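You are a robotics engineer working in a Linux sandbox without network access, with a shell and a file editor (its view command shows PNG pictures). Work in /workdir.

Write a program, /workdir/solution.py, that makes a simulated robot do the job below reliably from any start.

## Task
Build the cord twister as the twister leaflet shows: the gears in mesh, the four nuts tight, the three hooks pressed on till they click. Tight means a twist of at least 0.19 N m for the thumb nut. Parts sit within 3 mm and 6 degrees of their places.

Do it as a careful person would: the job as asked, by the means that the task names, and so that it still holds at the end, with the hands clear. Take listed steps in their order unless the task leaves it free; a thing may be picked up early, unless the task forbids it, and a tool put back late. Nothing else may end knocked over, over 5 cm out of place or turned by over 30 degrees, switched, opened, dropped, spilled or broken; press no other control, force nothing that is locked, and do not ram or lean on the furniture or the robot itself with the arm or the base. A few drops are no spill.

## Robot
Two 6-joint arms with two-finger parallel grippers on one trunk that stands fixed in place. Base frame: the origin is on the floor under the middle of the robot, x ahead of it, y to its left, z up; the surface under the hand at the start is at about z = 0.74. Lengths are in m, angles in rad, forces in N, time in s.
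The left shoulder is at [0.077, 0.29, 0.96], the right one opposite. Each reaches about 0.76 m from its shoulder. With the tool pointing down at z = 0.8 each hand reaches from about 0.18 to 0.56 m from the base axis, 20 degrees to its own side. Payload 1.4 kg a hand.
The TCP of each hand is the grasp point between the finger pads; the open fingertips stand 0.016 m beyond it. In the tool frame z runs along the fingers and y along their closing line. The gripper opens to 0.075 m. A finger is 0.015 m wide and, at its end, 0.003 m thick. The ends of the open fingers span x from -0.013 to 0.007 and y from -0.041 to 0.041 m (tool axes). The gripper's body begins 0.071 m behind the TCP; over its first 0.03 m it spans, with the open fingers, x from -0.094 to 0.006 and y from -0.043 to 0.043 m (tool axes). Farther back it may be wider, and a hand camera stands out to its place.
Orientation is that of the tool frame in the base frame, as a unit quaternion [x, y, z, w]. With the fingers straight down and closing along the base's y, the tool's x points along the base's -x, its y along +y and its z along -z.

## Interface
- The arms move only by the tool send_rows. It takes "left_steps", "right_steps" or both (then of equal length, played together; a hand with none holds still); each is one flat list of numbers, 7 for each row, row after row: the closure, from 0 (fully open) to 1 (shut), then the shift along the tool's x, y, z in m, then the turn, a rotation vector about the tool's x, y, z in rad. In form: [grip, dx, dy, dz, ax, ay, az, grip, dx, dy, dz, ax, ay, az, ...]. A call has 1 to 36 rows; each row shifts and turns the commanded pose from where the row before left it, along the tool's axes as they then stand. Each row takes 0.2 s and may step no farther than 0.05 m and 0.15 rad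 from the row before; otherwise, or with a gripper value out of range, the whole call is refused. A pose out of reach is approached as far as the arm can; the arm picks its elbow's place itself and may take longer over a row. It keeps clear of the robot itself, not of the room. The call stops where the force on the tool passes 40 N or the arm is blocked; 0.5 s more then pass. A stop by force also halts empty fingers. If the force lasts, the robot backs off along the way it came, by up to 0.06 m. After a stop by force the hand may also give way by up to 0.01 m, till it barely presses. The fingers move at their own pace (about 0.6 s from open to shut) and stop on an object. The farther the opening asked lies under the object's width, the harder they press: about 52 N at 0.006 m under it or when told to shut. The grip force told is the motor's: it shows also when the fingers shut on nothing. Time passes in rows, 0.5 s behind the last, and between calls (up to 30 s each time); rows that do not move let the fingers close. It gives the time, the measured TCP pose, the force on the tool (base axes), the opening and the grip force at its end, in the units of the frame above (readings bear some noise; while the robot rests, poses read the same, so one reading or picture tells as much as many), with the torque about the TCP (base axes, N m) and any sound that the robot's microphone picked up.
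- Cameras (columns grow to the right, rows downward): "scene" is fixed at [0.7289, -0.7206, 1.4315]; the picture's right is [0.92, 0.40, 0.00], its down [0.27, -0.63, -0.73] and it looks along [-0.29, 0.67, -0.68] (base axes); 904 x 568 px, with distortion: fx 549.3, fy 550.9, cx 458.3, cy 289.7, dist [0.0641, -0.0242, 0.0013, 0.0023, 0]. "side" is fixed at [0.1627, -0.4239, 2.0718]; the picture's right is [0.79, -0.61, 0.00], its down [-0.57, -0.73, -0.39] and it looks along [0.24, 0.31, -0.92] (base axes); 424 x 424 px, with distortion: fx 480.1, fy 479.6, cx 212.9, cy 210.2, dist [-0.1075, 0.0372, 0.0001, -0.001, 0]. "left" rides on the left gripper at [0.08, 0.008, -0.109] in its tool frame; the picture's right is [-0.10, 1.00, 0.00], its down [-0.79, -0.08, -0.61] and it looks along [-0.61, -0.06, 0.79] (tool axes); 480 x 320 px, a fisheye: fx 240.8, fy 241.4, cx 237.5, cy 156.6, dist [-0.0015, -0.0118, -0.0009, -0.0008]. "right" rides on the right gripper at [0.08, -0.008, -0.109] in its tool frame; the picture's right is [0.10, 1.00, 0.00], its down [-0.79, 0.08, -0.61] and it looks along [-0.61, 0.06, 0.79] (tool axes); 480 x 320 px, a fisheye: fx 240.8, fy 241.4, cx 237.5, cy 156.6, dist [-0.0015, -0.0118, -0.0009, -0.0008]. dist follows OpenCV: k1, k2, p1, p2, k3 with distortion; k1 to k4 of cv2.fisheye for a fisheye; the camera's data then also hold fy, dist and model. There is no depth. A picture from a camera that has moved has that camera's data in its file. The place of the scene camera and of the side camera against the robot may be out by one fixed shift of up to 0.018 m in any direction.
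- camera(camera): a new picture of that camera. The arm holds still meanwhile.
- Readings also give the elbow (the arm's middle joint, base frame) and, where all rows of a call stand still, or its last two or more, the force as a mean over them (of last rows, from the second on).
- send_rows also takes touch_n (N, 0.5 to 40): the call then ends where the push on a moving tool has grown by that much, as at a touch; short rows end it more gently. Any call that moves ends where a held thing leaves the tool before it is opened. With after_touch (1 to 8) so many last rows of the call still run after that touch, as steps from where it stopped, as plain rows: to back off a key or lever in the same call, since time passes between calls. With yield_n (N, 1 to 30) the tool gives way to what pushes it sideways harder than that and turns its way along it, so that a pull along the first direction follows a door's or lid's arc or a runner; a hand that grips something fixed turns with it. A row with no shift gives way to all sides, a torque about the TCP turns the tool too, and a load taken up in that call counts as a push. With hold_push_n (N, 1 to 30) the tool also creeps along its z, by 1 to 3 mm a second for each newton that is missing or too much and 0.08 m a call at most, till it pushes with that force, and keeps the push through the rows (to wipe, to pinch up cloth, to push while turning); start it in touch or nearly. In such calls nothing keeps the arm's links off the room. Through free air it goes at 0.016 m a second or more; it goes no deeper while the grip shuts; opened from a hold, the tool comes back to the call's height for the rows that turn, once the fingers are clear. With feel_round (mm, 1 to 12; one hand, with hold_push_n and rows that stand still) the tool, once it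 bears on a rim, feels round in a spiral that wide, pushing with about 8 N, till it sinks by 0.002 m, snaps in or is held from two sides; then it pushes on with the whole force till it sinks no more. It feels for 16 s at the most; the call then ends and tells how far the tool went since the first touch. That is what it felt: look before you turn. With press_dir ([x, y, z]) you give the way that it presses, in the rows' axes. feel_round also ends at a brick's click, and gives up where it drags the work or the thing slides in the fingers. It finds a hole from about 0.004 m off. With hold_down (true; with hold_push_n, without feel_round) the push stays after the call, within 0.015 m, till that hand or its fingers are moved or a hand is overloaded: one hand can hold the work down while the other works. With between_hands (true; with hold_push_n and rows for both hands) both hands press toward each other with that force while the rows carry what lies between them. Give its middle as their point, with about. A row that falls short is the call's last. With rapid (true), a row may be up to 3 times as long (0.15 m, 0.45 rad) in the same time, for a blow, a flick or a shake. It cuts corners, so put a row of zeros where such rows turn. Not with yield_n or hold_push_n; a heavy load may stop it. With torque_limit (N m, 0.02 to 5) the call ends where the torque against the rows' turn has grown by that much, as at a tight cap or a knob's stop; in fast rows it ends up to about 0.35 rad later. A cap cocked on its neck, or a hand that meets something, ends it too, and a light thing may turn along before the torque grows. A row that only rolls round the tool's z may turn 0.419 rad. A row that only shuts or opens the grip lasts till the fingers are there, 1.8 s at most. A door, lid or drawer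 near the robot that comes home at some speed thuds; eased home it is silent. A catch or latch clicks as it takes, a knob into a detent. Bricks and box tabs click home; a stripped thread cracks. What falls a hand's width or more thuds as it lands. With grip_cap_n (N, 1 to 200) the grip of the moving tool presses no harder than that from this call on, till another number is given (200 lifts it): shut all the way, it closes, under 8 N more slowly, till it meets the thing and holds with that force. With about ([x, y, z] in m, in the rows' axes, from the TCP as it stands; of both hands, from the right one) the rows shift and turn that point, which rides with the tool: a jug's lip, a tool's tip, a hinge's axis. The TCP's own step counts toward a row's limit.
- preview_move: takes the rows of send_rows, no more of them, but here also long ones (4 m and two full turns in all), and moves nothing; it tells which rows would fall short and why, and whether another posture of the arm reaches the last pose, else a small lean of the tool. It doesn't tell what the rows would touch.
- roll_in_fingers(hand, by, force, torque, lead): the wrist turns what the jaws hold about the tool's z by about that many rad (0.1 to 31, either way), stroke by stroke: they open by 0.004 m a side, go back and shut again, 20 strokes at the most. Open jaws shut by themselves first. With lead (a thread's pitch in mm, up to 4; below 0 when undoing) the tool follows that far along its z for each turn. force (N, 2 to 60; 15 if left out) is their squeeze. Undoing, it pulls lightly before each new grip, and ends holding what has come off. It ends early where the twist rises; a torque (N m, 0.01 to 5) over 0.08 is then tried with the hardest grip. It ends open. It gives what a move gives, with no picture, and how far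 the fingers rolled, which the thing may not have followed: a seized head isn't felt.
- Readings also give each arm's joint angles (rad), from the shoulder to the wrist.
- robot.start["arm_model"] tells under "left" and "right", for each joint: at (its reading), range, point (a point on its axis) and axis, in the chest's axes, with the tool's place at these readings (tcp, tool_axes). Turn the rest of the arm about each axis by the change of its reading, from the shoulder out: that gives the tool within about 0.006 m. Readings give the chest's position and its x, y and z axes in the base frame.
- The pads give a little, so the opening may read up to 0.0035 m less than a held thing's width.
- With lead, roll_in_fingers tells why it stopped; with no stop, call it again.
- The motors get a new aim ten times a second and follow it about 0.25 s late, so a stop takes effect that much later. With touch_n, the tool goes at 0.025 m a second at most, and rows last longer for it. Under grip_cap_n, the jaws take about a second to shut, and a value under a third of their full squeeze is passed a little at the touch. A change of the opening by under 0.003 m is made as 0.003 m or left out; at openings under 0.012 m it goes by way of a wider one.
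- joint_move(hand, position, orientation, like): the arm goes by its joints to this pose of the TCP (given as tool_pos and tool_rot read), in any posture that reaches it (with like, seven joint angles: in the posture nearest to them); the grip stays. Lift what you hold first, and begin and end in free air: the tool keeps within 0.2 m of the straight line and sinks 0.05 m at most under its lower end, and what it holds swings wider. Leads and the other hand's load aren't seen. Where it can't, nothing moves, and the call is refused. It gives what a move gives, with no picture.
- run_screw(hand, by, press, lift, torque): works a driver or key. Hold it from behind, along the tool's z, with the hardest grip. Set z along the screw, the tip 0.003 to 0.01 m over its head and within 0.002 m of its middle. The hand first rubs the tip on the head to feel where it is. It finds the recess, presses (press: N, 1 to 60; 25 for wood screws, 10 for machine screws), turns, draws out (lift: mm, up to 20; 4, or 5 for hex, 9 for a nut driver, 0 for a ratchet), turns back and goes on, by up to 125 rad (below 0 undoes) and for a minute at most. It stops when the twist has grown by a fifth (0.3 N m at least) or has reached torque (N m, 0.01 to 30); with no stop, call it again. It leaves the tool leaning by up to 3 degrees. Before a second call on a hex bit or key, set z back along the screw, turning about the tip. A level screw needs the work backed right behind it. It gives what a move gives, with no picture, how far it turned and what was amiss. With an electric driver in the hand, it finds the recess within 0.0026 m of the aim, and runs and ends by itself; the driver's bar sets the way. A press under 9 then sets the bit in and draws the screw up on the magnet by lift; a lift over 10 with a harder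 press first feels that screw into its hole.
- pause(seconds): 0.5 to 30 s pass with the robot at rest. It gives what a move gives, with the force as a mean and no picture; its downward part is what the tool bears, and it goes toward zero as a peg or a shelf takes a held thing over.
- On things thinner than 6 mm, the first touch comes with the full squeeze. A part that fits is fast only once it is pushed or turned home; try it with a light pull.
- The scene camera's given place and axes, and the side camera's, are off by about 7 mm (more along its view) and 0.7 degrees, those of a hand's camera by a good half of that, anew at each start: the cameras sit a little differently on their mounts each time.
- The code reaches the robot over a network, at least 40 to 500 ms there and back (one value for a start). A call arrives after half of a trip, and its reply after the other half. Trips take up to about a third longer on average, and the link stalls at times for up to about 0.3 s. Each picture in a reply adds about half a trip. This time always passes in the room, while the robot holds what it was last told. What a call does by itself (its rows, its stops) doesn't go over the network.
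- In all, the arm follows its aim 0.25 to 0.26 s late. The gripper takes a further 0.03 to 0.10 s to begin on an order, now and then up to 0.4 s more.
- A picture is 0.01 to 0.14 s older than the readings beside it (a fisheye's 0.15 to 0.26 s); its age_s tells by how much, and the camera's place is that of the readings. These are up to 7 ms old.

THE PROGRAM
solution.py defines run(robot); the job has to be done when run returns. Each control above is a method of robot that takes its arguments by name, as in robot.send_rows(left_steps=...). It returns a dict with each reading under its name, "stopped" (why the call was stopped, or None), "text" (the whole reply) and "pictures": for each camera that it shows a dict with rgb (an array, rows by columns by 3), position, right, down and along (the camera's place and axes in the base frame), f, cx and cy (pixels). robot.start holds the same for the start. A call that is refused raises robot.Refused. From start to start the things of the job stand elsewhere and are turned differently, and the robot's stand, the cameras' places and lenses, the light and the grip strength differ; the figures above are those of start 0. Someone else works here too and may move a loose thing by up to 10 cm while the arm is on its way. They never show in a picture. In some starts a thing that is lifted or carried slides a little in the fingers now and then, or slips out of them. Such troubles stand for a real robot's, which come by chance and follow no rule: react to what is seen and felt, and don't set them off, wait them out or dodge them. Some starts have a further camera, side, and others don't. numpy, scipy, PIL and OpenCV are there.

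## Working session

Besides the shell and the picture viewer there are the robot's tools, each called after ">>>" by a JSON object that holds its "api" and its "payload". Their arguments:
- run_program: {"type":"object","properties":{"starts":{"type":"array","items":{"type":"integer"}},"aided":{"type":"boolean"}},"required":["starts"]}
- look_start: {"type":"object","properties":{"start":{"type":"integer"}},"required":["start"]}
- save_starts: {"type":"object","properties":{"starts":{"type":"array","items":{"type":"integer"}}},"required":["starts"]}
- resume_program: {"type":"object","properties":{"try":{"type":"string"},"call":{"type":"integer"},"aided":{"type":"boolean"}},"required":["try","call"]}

Start 0 reads:
time: 0.0
left_tool_pos: [0.3033, 0.1416, 0.9846]
left_tool_rot: [0.001, 1.0, 0.002, 0.002]
left_contact_force: [0.1, 0.4, -0.2]
left_ft_torque: [0.03, 0.0, 0.0]
left_grip_width: 0.0749
left_gripper_force: 0.1
left_joint angles: [0.506, 0.213, 0.0, 1.571, 1.358, 1.574, 0.504]
left_elbow: [0.1261, 0.2631, 1.218]
right_tool_pos: [0.3114, -0.1226, 0.9845]
right_tool_rot: [-0.001, 1.0, 0.001, 0.002]
right_contact_force: [-0.8, 0.0, 0.0]
right_ft_torque: [-0.01, -0.03, -0.01]
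right_grip_width: 0.0749
right_gripper_force: 0.1
right_joint angles: [0.541, 0.276, 0.0, 1.492, 1.37, 1.573, 0.539]
right_elbow: [0.139, -0.2532, 1.2141]
chest position: [-0.0, -0.0001, 0.96]
chest axes: [[1.0, -0.0002, 0.0], [0.0002, 1.0, 0.0], [0.0, 0.0, 1.0]]
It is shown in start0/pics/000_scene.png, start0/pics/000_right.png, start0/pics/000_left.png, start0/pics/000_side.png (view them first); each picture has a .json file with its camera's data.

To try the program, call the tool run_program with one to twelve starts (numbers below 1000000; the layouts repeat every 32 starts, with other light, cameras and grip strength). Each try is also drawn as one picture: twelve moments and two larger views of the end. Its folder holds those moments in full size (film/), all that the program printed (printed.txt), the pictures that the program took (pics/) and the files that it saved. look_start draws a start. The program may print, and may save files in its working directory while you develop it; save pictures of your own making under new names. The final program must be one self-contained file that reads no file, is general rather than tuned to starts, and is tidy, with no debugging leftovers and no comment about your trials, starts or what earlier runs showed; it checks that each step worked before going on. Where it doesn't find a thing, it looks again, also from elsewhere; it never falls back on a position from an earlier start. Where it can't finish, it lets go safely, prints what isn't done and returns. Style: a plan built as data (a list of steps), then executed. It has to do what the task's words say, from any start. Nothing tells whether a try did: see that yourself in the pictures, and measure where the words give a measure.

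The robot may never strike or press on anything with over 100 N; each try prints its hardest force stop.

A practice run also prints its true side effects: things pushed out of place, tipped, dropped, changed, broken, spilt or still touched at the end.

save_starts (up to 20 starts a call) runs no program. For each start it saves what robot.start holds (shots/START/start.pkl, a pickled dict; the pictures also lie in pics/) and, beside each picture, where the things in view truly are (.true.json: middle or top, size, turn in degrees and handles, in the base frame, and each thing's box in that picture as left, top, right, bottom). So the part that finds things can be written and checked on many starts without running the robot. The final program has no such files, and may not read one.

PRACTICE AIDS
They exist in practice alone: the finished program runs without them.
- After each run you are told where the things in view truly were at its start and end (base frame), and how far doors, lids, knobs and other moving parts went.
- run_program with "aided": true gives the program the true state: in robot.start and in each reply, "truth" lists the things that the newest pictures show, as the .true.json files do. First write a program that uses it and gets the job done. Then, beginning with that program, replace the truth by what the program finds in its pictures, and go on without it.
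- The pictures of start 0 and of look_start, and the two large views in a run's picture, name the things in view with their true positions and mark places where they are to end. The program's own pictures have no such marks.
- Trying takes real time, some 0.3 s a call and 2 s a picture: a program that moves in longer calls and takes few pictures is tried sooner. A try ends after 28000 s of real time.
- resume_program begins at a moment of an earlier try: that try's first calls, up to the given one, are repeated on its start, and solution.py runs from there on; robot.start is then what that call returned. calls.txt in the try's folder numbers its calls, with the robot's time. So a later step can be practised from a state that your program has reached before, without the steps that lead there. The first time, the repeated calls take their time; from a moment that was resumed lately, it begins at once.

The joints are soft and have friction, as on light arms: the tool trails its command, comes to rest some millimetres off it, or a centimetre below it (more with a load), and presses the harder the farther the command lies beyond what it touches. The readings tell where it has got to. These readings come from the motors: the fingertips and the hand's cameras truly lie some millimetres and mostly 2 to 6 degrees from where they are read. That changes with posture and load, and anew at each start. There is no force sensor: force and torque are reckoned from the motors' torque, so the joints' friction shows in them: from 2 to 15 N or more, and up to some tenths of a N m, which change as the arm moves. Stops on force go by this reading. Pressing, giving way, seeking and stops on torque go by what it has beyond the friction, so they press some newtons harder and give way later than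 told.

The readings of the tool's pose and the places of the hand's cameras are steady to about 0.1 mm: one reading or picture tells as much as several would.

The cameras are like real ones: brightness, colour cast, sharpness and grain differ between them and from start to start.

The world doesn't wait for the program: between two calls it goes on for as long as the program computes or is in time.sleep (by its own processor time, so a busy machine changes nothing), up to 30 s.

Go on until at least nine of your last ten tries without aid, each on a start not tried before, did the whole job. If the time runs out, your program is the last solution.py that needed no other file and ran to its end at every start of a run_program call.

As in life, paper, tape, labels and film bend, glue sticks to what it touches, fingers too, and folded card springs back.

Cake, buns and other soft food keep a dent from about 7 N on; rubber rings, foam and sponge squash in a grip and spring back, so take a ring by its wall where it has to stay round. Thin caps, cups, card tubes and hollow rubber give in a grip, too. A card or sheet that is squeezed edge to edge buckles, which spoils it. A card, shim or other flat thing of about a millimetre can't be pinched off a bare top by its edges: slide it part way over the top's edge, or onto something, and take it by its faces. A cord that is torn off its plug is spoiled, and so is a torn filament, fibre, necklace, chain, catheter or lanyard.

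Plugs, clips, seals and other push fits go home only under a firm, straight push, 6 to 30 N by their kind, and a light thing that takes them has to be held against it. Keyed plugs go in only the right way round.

```bash
cd /workdir; ls -laR . | head -60; cat start0/pics/*.json; nproc; free -g; python3 -c "import cv2, scipy, numpy; print(cv2.__version__, scipy.__version__, numpy.__version__)"; pip list 2>/dev/null
```

```text
.:
total 16
drwxr-xr-x  4 agent agent 4096 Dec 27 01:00 .
drwxr-xr-x 22 root  root  4096 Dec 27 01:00 ..
drwxr-xr-x  2 agent agent 4096 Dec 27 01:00 pics
drwxr-xr-x  3 agent agent 4096 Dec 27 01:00 start0

./pics:
total 8
drwxr-xr-x 2 agent agent 4096 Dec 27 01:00 .
drwxr-xr-x 4 agent agent 4096 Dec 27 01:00 ..

./start0:
total 12
drwxr-xr-x 3 agent agent 4096 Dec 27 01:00 .
drwxr-xr-x 4 agent agent 4096 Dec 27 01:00 ..
drwxr-xr-x 2 agent agent 4096 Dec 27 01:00 pics

./start0/pics:
total 1480
drwxr-xr-x 2 agent agent   4096 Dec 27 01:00 .
drwxr-xr-x 3 agent agent   4096 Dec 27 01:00 ..
-rw-r--r-- 1 agent agent    276 Jan  1  1970 000_left.json
-rw-r--r-- 1 agent agent 228050 Jan  1  1970 000_left.png
-rw-r--r-- 1 agent agent    278 Jan  1  1970 000_right.json
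-rw-r--r-- 1 agent agent 252288 Jan  1  1970 000_right.png
-rw-r--r-- 1 agent agent    276 Jan  1  1970 000_scene.json
-rw-r--r-- 1 agent agent 747303 Jan  1  1970 000_scene.png
-rw-r--r-- 1 agent agent    275 Jan  1  1970 000_side.json
-rw-r--r-- 1 agent agent 257385 Jan  1  1970 000_side.png
{"position": [0.2239, 0.1494, 1.0939], "right": [0.0999, 0.995, 0.0042], "down": [0.7854, -0.0815, 0.6137], "along": [0.6109, -0.058, -0.7895], "f": 240.8, "cx": 237.5, "cy": 156.6, "fy": 241.4, "dist": [-0.0015, -0.0118, -0.0009, -0.0008], "model": "fisheye", "age_s": 0.229}{"position": [0.2302, -0.1309, 1.0934], "right": [-0.0981, 0.9952, 0.0009], "down": [0.7849, 0.0767, 0.6148], "along": [0.6118, 0.0611, -0.7886], "f": 240.8, "cx": 237.5, "cy": 156.6, "fy": 241.4, "dist": [-0.0015, -0.0118, -0.0009, -0.0008], "model": "fisheye", "age_s": 0.185}{"position": [0.7289, -0.7206, 1.4315], "right": [0.9182, 0.3962, 0.0], "down": [0.2702, -0.6263, -0.7312], "along": [-0.2897, 0.6714, -0.6821], "f": 549.3, "cx": 458.3, "cy": 289.7, "fy": 550.9, "dist": [0.0641, -0.0242, 0.0013, 0.0023, 0], "model": "radial", "age_s": 0.091}{"position": [0.1627, -0.4239, 2.0718], "right": [0.7901, -0.613, 0.0], "down": [-0.5652, -0.7284, -0.3872], "along": [0.2373, 0.3059, -0.922], "f": 480.1, "cx": 212.9, "cy": 210.2, "fy": 479.6, "dist": [-0.1075, 0.0372, 0.0001, -0.001, 0], "model": "radial", "age_s": 0.098}2
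               total        used        free      shared  buff/cache   available
Mem:               3           0           3           0           0           3
Swap:              0           0           0
4.12.0 1.16.1 2.3.5
```

View /workdir/start0/pics/000_scene.png

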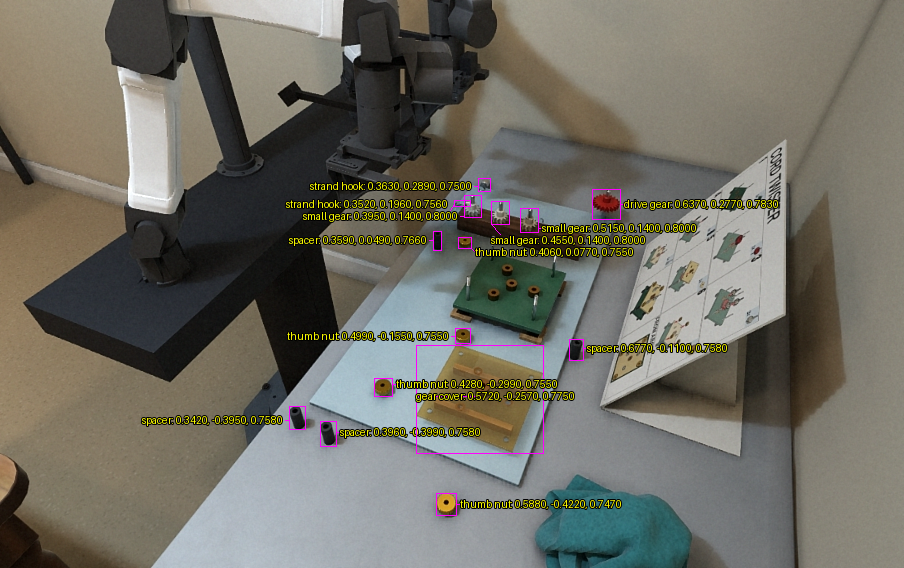

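View /workdir/start0/pics/000_right.png

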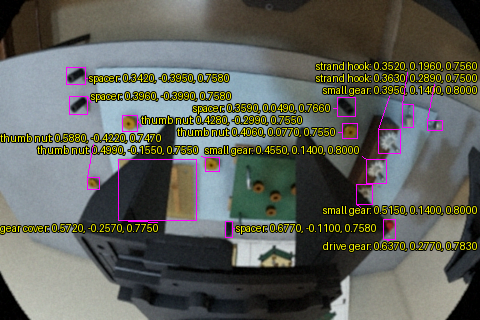

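View /workdir/start0/pics/000_left.png

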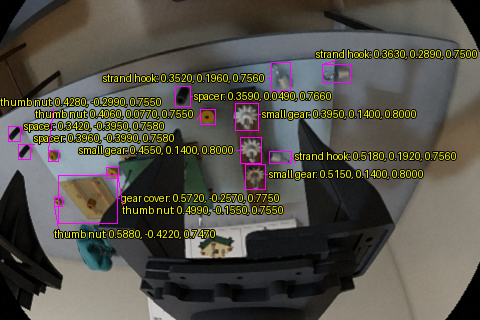

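View /workdir/start0/pics/000_side.png

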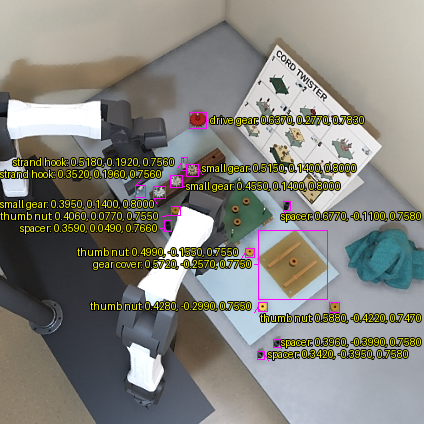

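>>> {"api": "save_starts", "payload": {"starts": [0,1,2,3,4,5,6,7,8,9,10,11,12,13,14,15]}}

```text
shots/0: start.pkl, pics/000_scene.true.json, pics/000_right.true.json, pics/000_left.true.json, pics/000_side.true.json
shots/1: start.pkl, pics/000_scene.true.json, pics/000_right.true.json, pics/000_left.true.json, pics/000_side.true.json
shots/2: start.pkl, pics/000_scene.true.json, pics/000_right.true.json, pics/000_left.true.json, pics/000_side.true.json
shots/3: start.pkl, pics/000_scene.true.json, pics/000_right.true.json, pics/000_left.true.json, pics/000_side.true.json
shots/4: start.pkl, pics/000_scene.true.json, pics/000_right.true.json, pics/000_left.true.json, pics/000_side.true.json
shots/5: start.pkl, pics/000_scene.true.json, pics/000_right.true.json, pics/000_left.true.json, pics/000_side.true.json
shots/6: start.pkl, pics/000_scene.true.json, pics/000_right.true.json, pics/000_left.true.json, pics/000_side.true.json
shots/7: start.pkl, pics/000_scene.true.json, pics/000_right.true.json, pics/000_left.true.json, pics/000_side.true.json
shots/8: start.pkl, pics/000_scene.true.json, pics/000_right.true.json, pics/000_left.true.json, pics/000_side.true.json
shots/9: start.pkl, pics/000_scene.true.json, pics/000_right.true.json, pics/000_left.true.json, pics/000_side.true.json
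shots/10: start.pkl, pics/000_scene.true.json, pics/000_right.true.json, pics/000_left.true.json, pics/000_side.true.json
shots/11: start.pkl, pics/000_scene.true.json, pics/000_right.true.json, pics/000_left.true.json, pics/000_side.true.json
shots/12: start.pkl, pics/000_scene.true.json, pics/000_right.true.json, pics/000_left.true.json, pics/000_side.true.json
shots/13: start.pkl, pics/000_scene.true.json, pics/000_right.true.json, pics/000_left.true.json, pics/000_side.true.json
shots/14: start.pkl, pics/000_scene.true.json, pics/000_right.true.json, pics/000_left.true.json, pics/000_side.true.json
shots/15: start.pkl, pics/000_scene.true.json, pics/000_right.true.json, pics/000_left.true.json, pics/000_side.true.json
```

>>> {"api": "look_start", "payload": {"start": 1}}

```text
time: 0.0
left_tool_pos: [0.242, 0.4873, 0.9849]
left_tool_rot: [-0.002, 1.0, 0.003, 0.0]
left_contact_force: [-0.4, 0.0, -0.6]
left_ft_torque: [-0.01, 0.0, 0.0]
left_grip_width: 0.075
left_gripper_force: 0.0
left_joint angles: [-0.689, 0.077, 0.0, 1.726, 1.333, 1.576, -0.686]
left_elbow: [0.0909, 0.326, 1.223]
right_tool_pos: [0.277, -0.4363, 0.9833]
right_tool_rot: [0.001, 1.0, -0.005, -0.001]
right_contact_force: [0.6, -0.1, 0.9]
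right_ft_torque: [0.01, 0.03, 0.02]
right_grip_width: 0.075
right_gripper_force: 0.1
right_joint angles: [-0.476, 0.082, 0.0, 1.728, 1.33, 1.581, -0.475]
right_elbow: [0.0971, -0.3192, 1.2233]
chest position: [0.0, 0.0, 0.9598]
chest axes: [[1.0, -0.0002, 0.0], [0.0002, 1.0, 0.0], [0.0, 0.0, 1.0]]
pictures: runs/002_start1/pics/000_scene.png, runs/002_start1/pics/000_right.png, runs/002_start1/pics/000_left.png, runs/002_start1/pics/000_side.png
```

```bash
cd /workdir; ls -la shots/0 shots/0/pics runs runs/*; cat shots/0/pics/000_scene.true.json; python3 -c "
import pickle
s=pickle.load(open('shots/0/start.pkl','rb'))
for k,v in s.items():
    if k=='pictures':
        for c,p in v.items(): print(c,{a:(b.shape if hasattr(b,'shape') and b.size>10 else b) for a,b in p.items()})
    else: print(k,repr(v))
"
```

```text
runs:
total 12
drwxr-xr-x 3 agent agent 4096 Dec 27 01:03 .
drwxr-xr-x 6 agent agent 4096 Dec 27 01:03 ..
drwxr-xr-x 3 agent agent 4096 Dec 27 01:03 002_start1

runs/002_start1:
total 12
drwxr-xr-x 3 agent agent 4096 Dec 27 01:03 .
drwxr-xr-x 3 agent agent 4096 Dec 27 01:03 ..
drwxr-xr-x 2 agent agent 4096 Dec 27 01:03 pics

shots/0:
total 2952
drwxr-xr-x  3 agent agent    4096 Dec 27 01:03 .
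drwxr-xr-x 18 agent agent    4096 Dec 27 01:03 ..
drwxr-xr-x  2 agent agent    4096 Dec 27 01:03 pics
-rw-r--r--  1 agent agent 3006868 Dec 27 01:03 start.pkl

shots/0/pics:
total 1480
drwxr-xr-x 2 agent agent   4096 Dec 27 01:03 .
drwxr-xr-x 3 agent agent   4096 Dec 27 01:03 ..
-rw-r--r-- 1 agent agent    276 Jan  1  1970 000_left.json
-rw-r--r-- 1 agent agent 210322 Jan  1  1970 000_left.png
-rw-r--r-- 1 agent agent   2681 Jan  1  1970 000_left.true.json
-rw-r--r-- 1 agent agent    278 Jan  1  1970 000_right.json
-rw-r--r-- 1 agent agent 242533 Jan  1  1970 000_right.png
-rw-r--r-- 1 agent agent   2715 Jan  1  1970 000_right.true.json
-rw-r--r-- 1 agent agent    276 Jan  1  1970 000_scene.json
-rw-r--r-- 1 agent agent 767125 Jan  1  1970 000_scene.png
-rw-r--r-- 1 agent agent   2725 Jan  1  1970 000_scene.true.json
-rw-r--r-- 1 agent agent    275 Jan  1  1970 000_side.json
-rw-r--r-- 1 agent agent 244873 Jan  1  1970 000_side.png
-rw-r--r-- 1 agent agent   2725 Jan  1  1970 000_side.true.json
{"time_s": 0.0, "things": [{"name": "drive gear", "centre": [0.637, 0.277, 0.783], "size": [0.054, 0.054, 0.07], "yaw": -48.0, "tilt": 0, "foot_top_z": [0.748, 0.818], "box": [592, 189, 620, 219]}, {"name": "small gear", "centre": [0.515, 0.14, 0.8], "size": [0.034, 0.034, 0.052], "yaw": -90.0, "tilt": 0, "foot_top_z": [0.774, 0.826], "box": [520, 208, 538, 232]}, {"name": "small gear", "centre": [0.455, 0.14, 0.8], "size": [0.034, 0.034, 0.052], "yaw": -90.0, "tilt": 0, "foot_top_z": [0.774, 0.826], "box": [491, 201, 509, 224]}, {"name": "small gear", "centre": [0.395, 0.14, 0.8], "size": [0.034, 0.034, 0.052], "yaw": -90.0, "tilt": 0, "foot_top_z": [0.774, 0.826], "box": [464, 195, 481, 217]}, {"name": "spacer", "centre": [0.677, -0.11, 0.758], "size": [0.016, 0.016, 0.036], "yaw":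 127.0, "tilt": 0, "foot_top_z": [0.74, 0.775], "box": [569, 339, 583, 360]}, {"name": "spacer", "centre": [0.359, 0.049, 0.766], "size": [0.016, 0.016, 0.036], "yaw": -117.0, "tilt": 0, "foot_top_z": [0.748, 0.783], "box": [433, 231, 441, 250]}, {"name": "spacer", "centre": [0.396, -0.399, 0.758], "size": [0.016, 0.016, 0.036], "yaw": -148.0, "tilt": 0, "foot_top_z": [0.74, 0.775], "box": [320, 421, 336, 446]}, {"name": "spacer", "centre": [0.342, -0.395, 0.758], "size": [0.016, 0.016, 0.036], "yaw": 29.0, "tilt": 0, "foot_top_z": [0.74, 0.775], "box": [289, 406, 305, 429]}, {"name": "gear cover", "centre": [0.572, -0.257, 0.775], "size": [0.144, 0.144, 0.023], "yaw": -90.0, "tilt": 0, "foot_top_z": [0.764, 0.787], "box": [418, 344, 543, 453]}, {"name": "thumb nut", "centre": [0.406, 0.077, 0.755], "size": [0.025, 0.025, 0.014], "yaw": -73.0, "tilt": 0, "foot_top_z": [0.748, 0.762], "box": [458, 237, 471, 248]}, {"name": "thumb nut", "centre": [0.499, -0.155, 0.755], "size": [0.025, 0.025, 0.014], "yaw": -48.0, "tilt": 0, "foot_top_z": [0.748, 0.762], "box": [455, 328, 470, 343]}, {"name": "thumb nut", "centre": [0.428, -0.299, 0.755], "size": [0.025, 0.025, 0.014], "yaw": -90.0, "tilt": 0, "foot_top_z": [0.748, 0.762], "box": [374, 378, 392, 396]}, {"name": "thumb nut", "centre": [0.588, -0.422, 0.747], "size": [0.025, 0.025, 0.014], "yaw": -23.0, "tilt": 0, "foot_top_z": [0.74, 0.754], "box": [436, 493, 456, 515]}, {"name": "strand hook", "centre": [0.363, 0.289, 0.75], "size": [0.019, 0.018, 0.042], "yaw": 6.0, "tilt": 87, "foot_top_z": [0.74, 0.761], "box": [478, 178, 490, 191]}, {"name": "strand hook", "centre": [0.518, 0.192, 0.756], "size": [0.019, 0.018, 0.042], "yaw": -30.0, "tilt": 90, "foot_top_z": [0.745, 0.767]}, {"name": "strand hook", "centre": [0.352, 0.196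, 0.756], "size": [0.019, 0.018, 0.042], "yaw": 113.0, "tilt": 90, "foot_top_z": [0.744, 0.769], "box": [454, 200, 470, 206]}]}stopped None
text 'time: 0.0\nleft_tool_pos: [0.3033, 0.1416, 0.9846]\nleft_tool_rot: [0.001, 1.0, 0.002, 0.002]\nleft_contact_force: [0.1, 0.4, -0.2]\nleft_ft_torque: [0.03, 0.0, 0.0]\nleft_grip_width: 0.0749\nleft_gripper_force: 0.1\nleft_joint angles: [0.506, 0.213, 0.0, 1.571, 1.358, 1.574, 0.504]\nleft_elbow: [0.1261, 0.2631, 1.218]\nright_tool_pos: [0.3114, -0.1226, 0.9845]\nright_tool_rot: [-0.001, 1.0, 0.001, 0.002]\nright_contact_force: [-0.8, 0.0, 0.0]\nright_ft_torque: [-0.01, -0.03, -0.01]\nright_grip_width: 0.0749\nright_gripper_force: 0.1\nright_joint angles: [0.541, 0.276, 0.0, 1.492, 1.37, 1.573, 0.539]\nright_elbow: [0.139, -0.2532, 1.2141]\nchest position: [-0.0, -0.0001, 0.96]\nchest axes: [[1.0, -0.0002, 0.0], [0.0002, 1.0, 0.0], [0.0, 0.0, 1.0]]'
time 0.0
left_tool_pos [0.3033, 0.1416, 0.9846]
left_tool_rot [0.001, 1.0, 0.002, 0.002]
left_contact_force [0.1, 0.4, -0.2]
left_ft_torque [0.03, 0.0, 0.0]
left_grip_width 0.0749
left_gripper_force 0.1
left_joint angles [0.506, 0.213, 0.0, 1.571, 1.358, 1.574, 0.504]
left_elbow [0.1261, 0.2631, 1.218]
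right_tool_pos [0.3114, -0.1226, 0.9845]
right_tool_rot [-0.001, 1.0, 0.001, 0.002]
right_contact_force [-0.8, 0.0, 0.0]
right_ft_torque [-0.01, -0.03, -0.01]
right_grip_width 0.0749
right_gripper_force 0.1
right_joint angles [0.541, 0.276, 0.0, 1.492, 1.37, 1.573, 0.539]
right_elbow [0.139, -0.2532, 1.2141]
chest position [-0.0, -0.0001, 0.96]
chest axes [[1.0, -0.0002, 0.0], [0.0002, 1.0, 0.0], [0.0, 0.0, 1.0]]
scene {'position': array([ 0.7289, -0.7206,  1.4315]), 'right': array([0.9182, 0.3962, 0.    ]), 'down': array([ 0.2702, -0.6263, -0.7312]), 'along': array([-0.2897,  0.6714, -0.6821]), 'f': 549.3, 'cx': 458.3, 'cy': 289.7, 'fy': 550.9, 'dist': array([ 0.0641, -0.0242,  0.0013,  0.0023,  0.    ]), 'model': 'radial', 'age_s': 0.091, 'rgb': (568, 904, 3)}
right {'position': array([ 0.2302, -0.1309,  1.0934]), 'right': array([-9.810e-02,  9.952e-01,  9.000e-04]), 'down': array([0.7849, 0.0767, 0.6148]), 'along': array([ 0.6118,  0.0611, -0.7886]), 'f': 240.8, 'cx': 237.5, 'cy': 156.6, 'fy': 241.4, 'dist': array([-0.0015, -0.0118, -0.0009, -0.0008]), 'model': 'fisheye', 'age_s': 0.185, 'rgb': (320, 480, 3)}
left {'position': array([0.2239, 0.1494, 1.0939]), 'right': array([0.0999, 0.995 , 0.0042]), 'down': array([ 0.7854, -0.0815,  0.6137]), 'along': array([ 0.6109, -0.058 , -0.7895]), 'f': 240.8, 'cx': 237.5, 'cy': 156.6, 'fy': 241.4, 'dist': array([-0.0015, -0.0118, -0.0009, -0.0008]), 'model': 'fisheye', 'age_s': 0.229, 'rgb': (320, 480, 3)}
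side {'position': array([ 0.1627, -0.4239,  2.0718]), 'right': array([ 0.7901, -0.613 ,  0.    ]), 'down': array([-0.5652, -0.7284, -0.3872]), 'along': array([ 0.2373,  0.3059, -0.922 ]), 'f': 480.1, 'cx': 212.9, 'cy': 210.2, 'fy': 479.6, 'dist': array([-1.075e-01,  3.720e-02,  1.000e-04, -1.000e-03,  0.000e+00]), 'model': 'radial', 'age_s': 0.098, 'rgb': (424, 424, 3)}
arm_model {'left': {'at': [0.50649, 0.21328, 0.0, 1.5701, 1.35734, 1.57516, 0.50457], 'range': [[-2.58309, 3.01942], [-1.53589, 2.05949], [0.0, 0.0], [0.03491, 3.05433], [-1.53589, 1.53589], [0.03491, 3.10669], [-2.05949, 2.05949]], 'point': [[0.06, 0.3, -0.0409], [0.0775, 0.2903, 0.0], [0.0775, 0.2903, 0.0], [0.1264, 0.2632, 0.258], [0.3469, 0.1409, 0.265], [0.3815, 0.1217, 0.191], [0.347, 0.141, 0.1557]], 'axis': [[0.0, 0.0, -1.0], [0.4851, 0.8745, 0.0], [0.0, 0.0, 0.0], [0.4851, 0.8745, 0.0], [0.4851, 0.8745, 0.0], [0.8745, -0.4851, 0.0009], [-0.0029, -0.0034, 1.0]], 'slides': [False, False, False, False, False, False, False], 'tcp': [0.3034, 0.1415, 0.0246], 'tool_axes': [[-1.0, 0.0019, -0.0029], [0.0018, 1.0, 0.0034], [0.0029, 0.0034, -1.0]]}, 'right': {'at': [0.5414, 0.27506, 0.0, 1.49226, 1.37061, 1.57202, 0.53966], 'range': [[-2.58309, 3.01942], [-1.53589, 2.05949], [0.0, 0.0], [0.03491, 3.05433], [-1.53589, 1.53589], [0.03491, 3.10669], [-2.05949, 2.05949]], 'point': [[0.06, -0.3, -0.0409], [0.0771, -0.2897, 0.0], [0.0771, -0.2897, 0.0], [0.1386, -0.2527, 0.2541], [0.3545, -0.1229, 0.2651], [0.3886, -0.1024, 0.1913], [0.3549, -0.1227, 0.1558]], 'axis': [[0.0, 0.0, 1.0], [-0.5153, 0.857, 0.0], [0.0, 0.0, 0.0], [-0.5153, 0.857, 0.0], [-0.5153, 0.857, 0.0], [-0.857, -0.5153, -0.0037], [0.0038, 0.0009, -1.0]], 'slides': [False, False, False, False, False, False, False], 'tcp': [0.3114, -0.1227, 0.0247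], 'tool_axes': [[-1.0, -0.0016, -0.0038], [-0.0016, 1.0, 0.0009], [0.0038, 0.0009, -1.0]]}}
```

View /workdir/runs/002_start1/pics/000_scene.png

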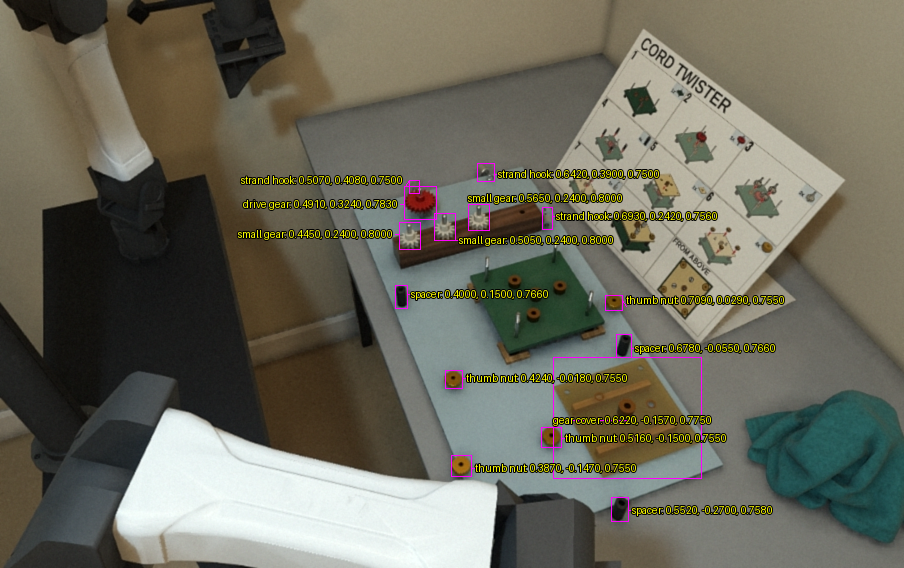

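```bash
cd /workdir; mkdir -p v; python3 -c "
import cv2,numpy as np
ims=[cv2.resize(cv2.imread(f'shots/{i}/pics/000_scene.png'),(603,379),interpolation=cv2.INTER_AREA) for i in range(12)]
cv2.imwrite('v/m.png',np.vstack([np.hstack(ims[i*3:i*3+3]) for i in range(4)]))
im=cv2.imread('shots/1/pics/000_scene.png')[20:350,540:860]
cv2.imwrite('v/leaf.png',cv2.resize(im,None,fx=4,fy=4,interpolation=cv2.INTER_CUBIC))
"
```

```text
(no output)
```

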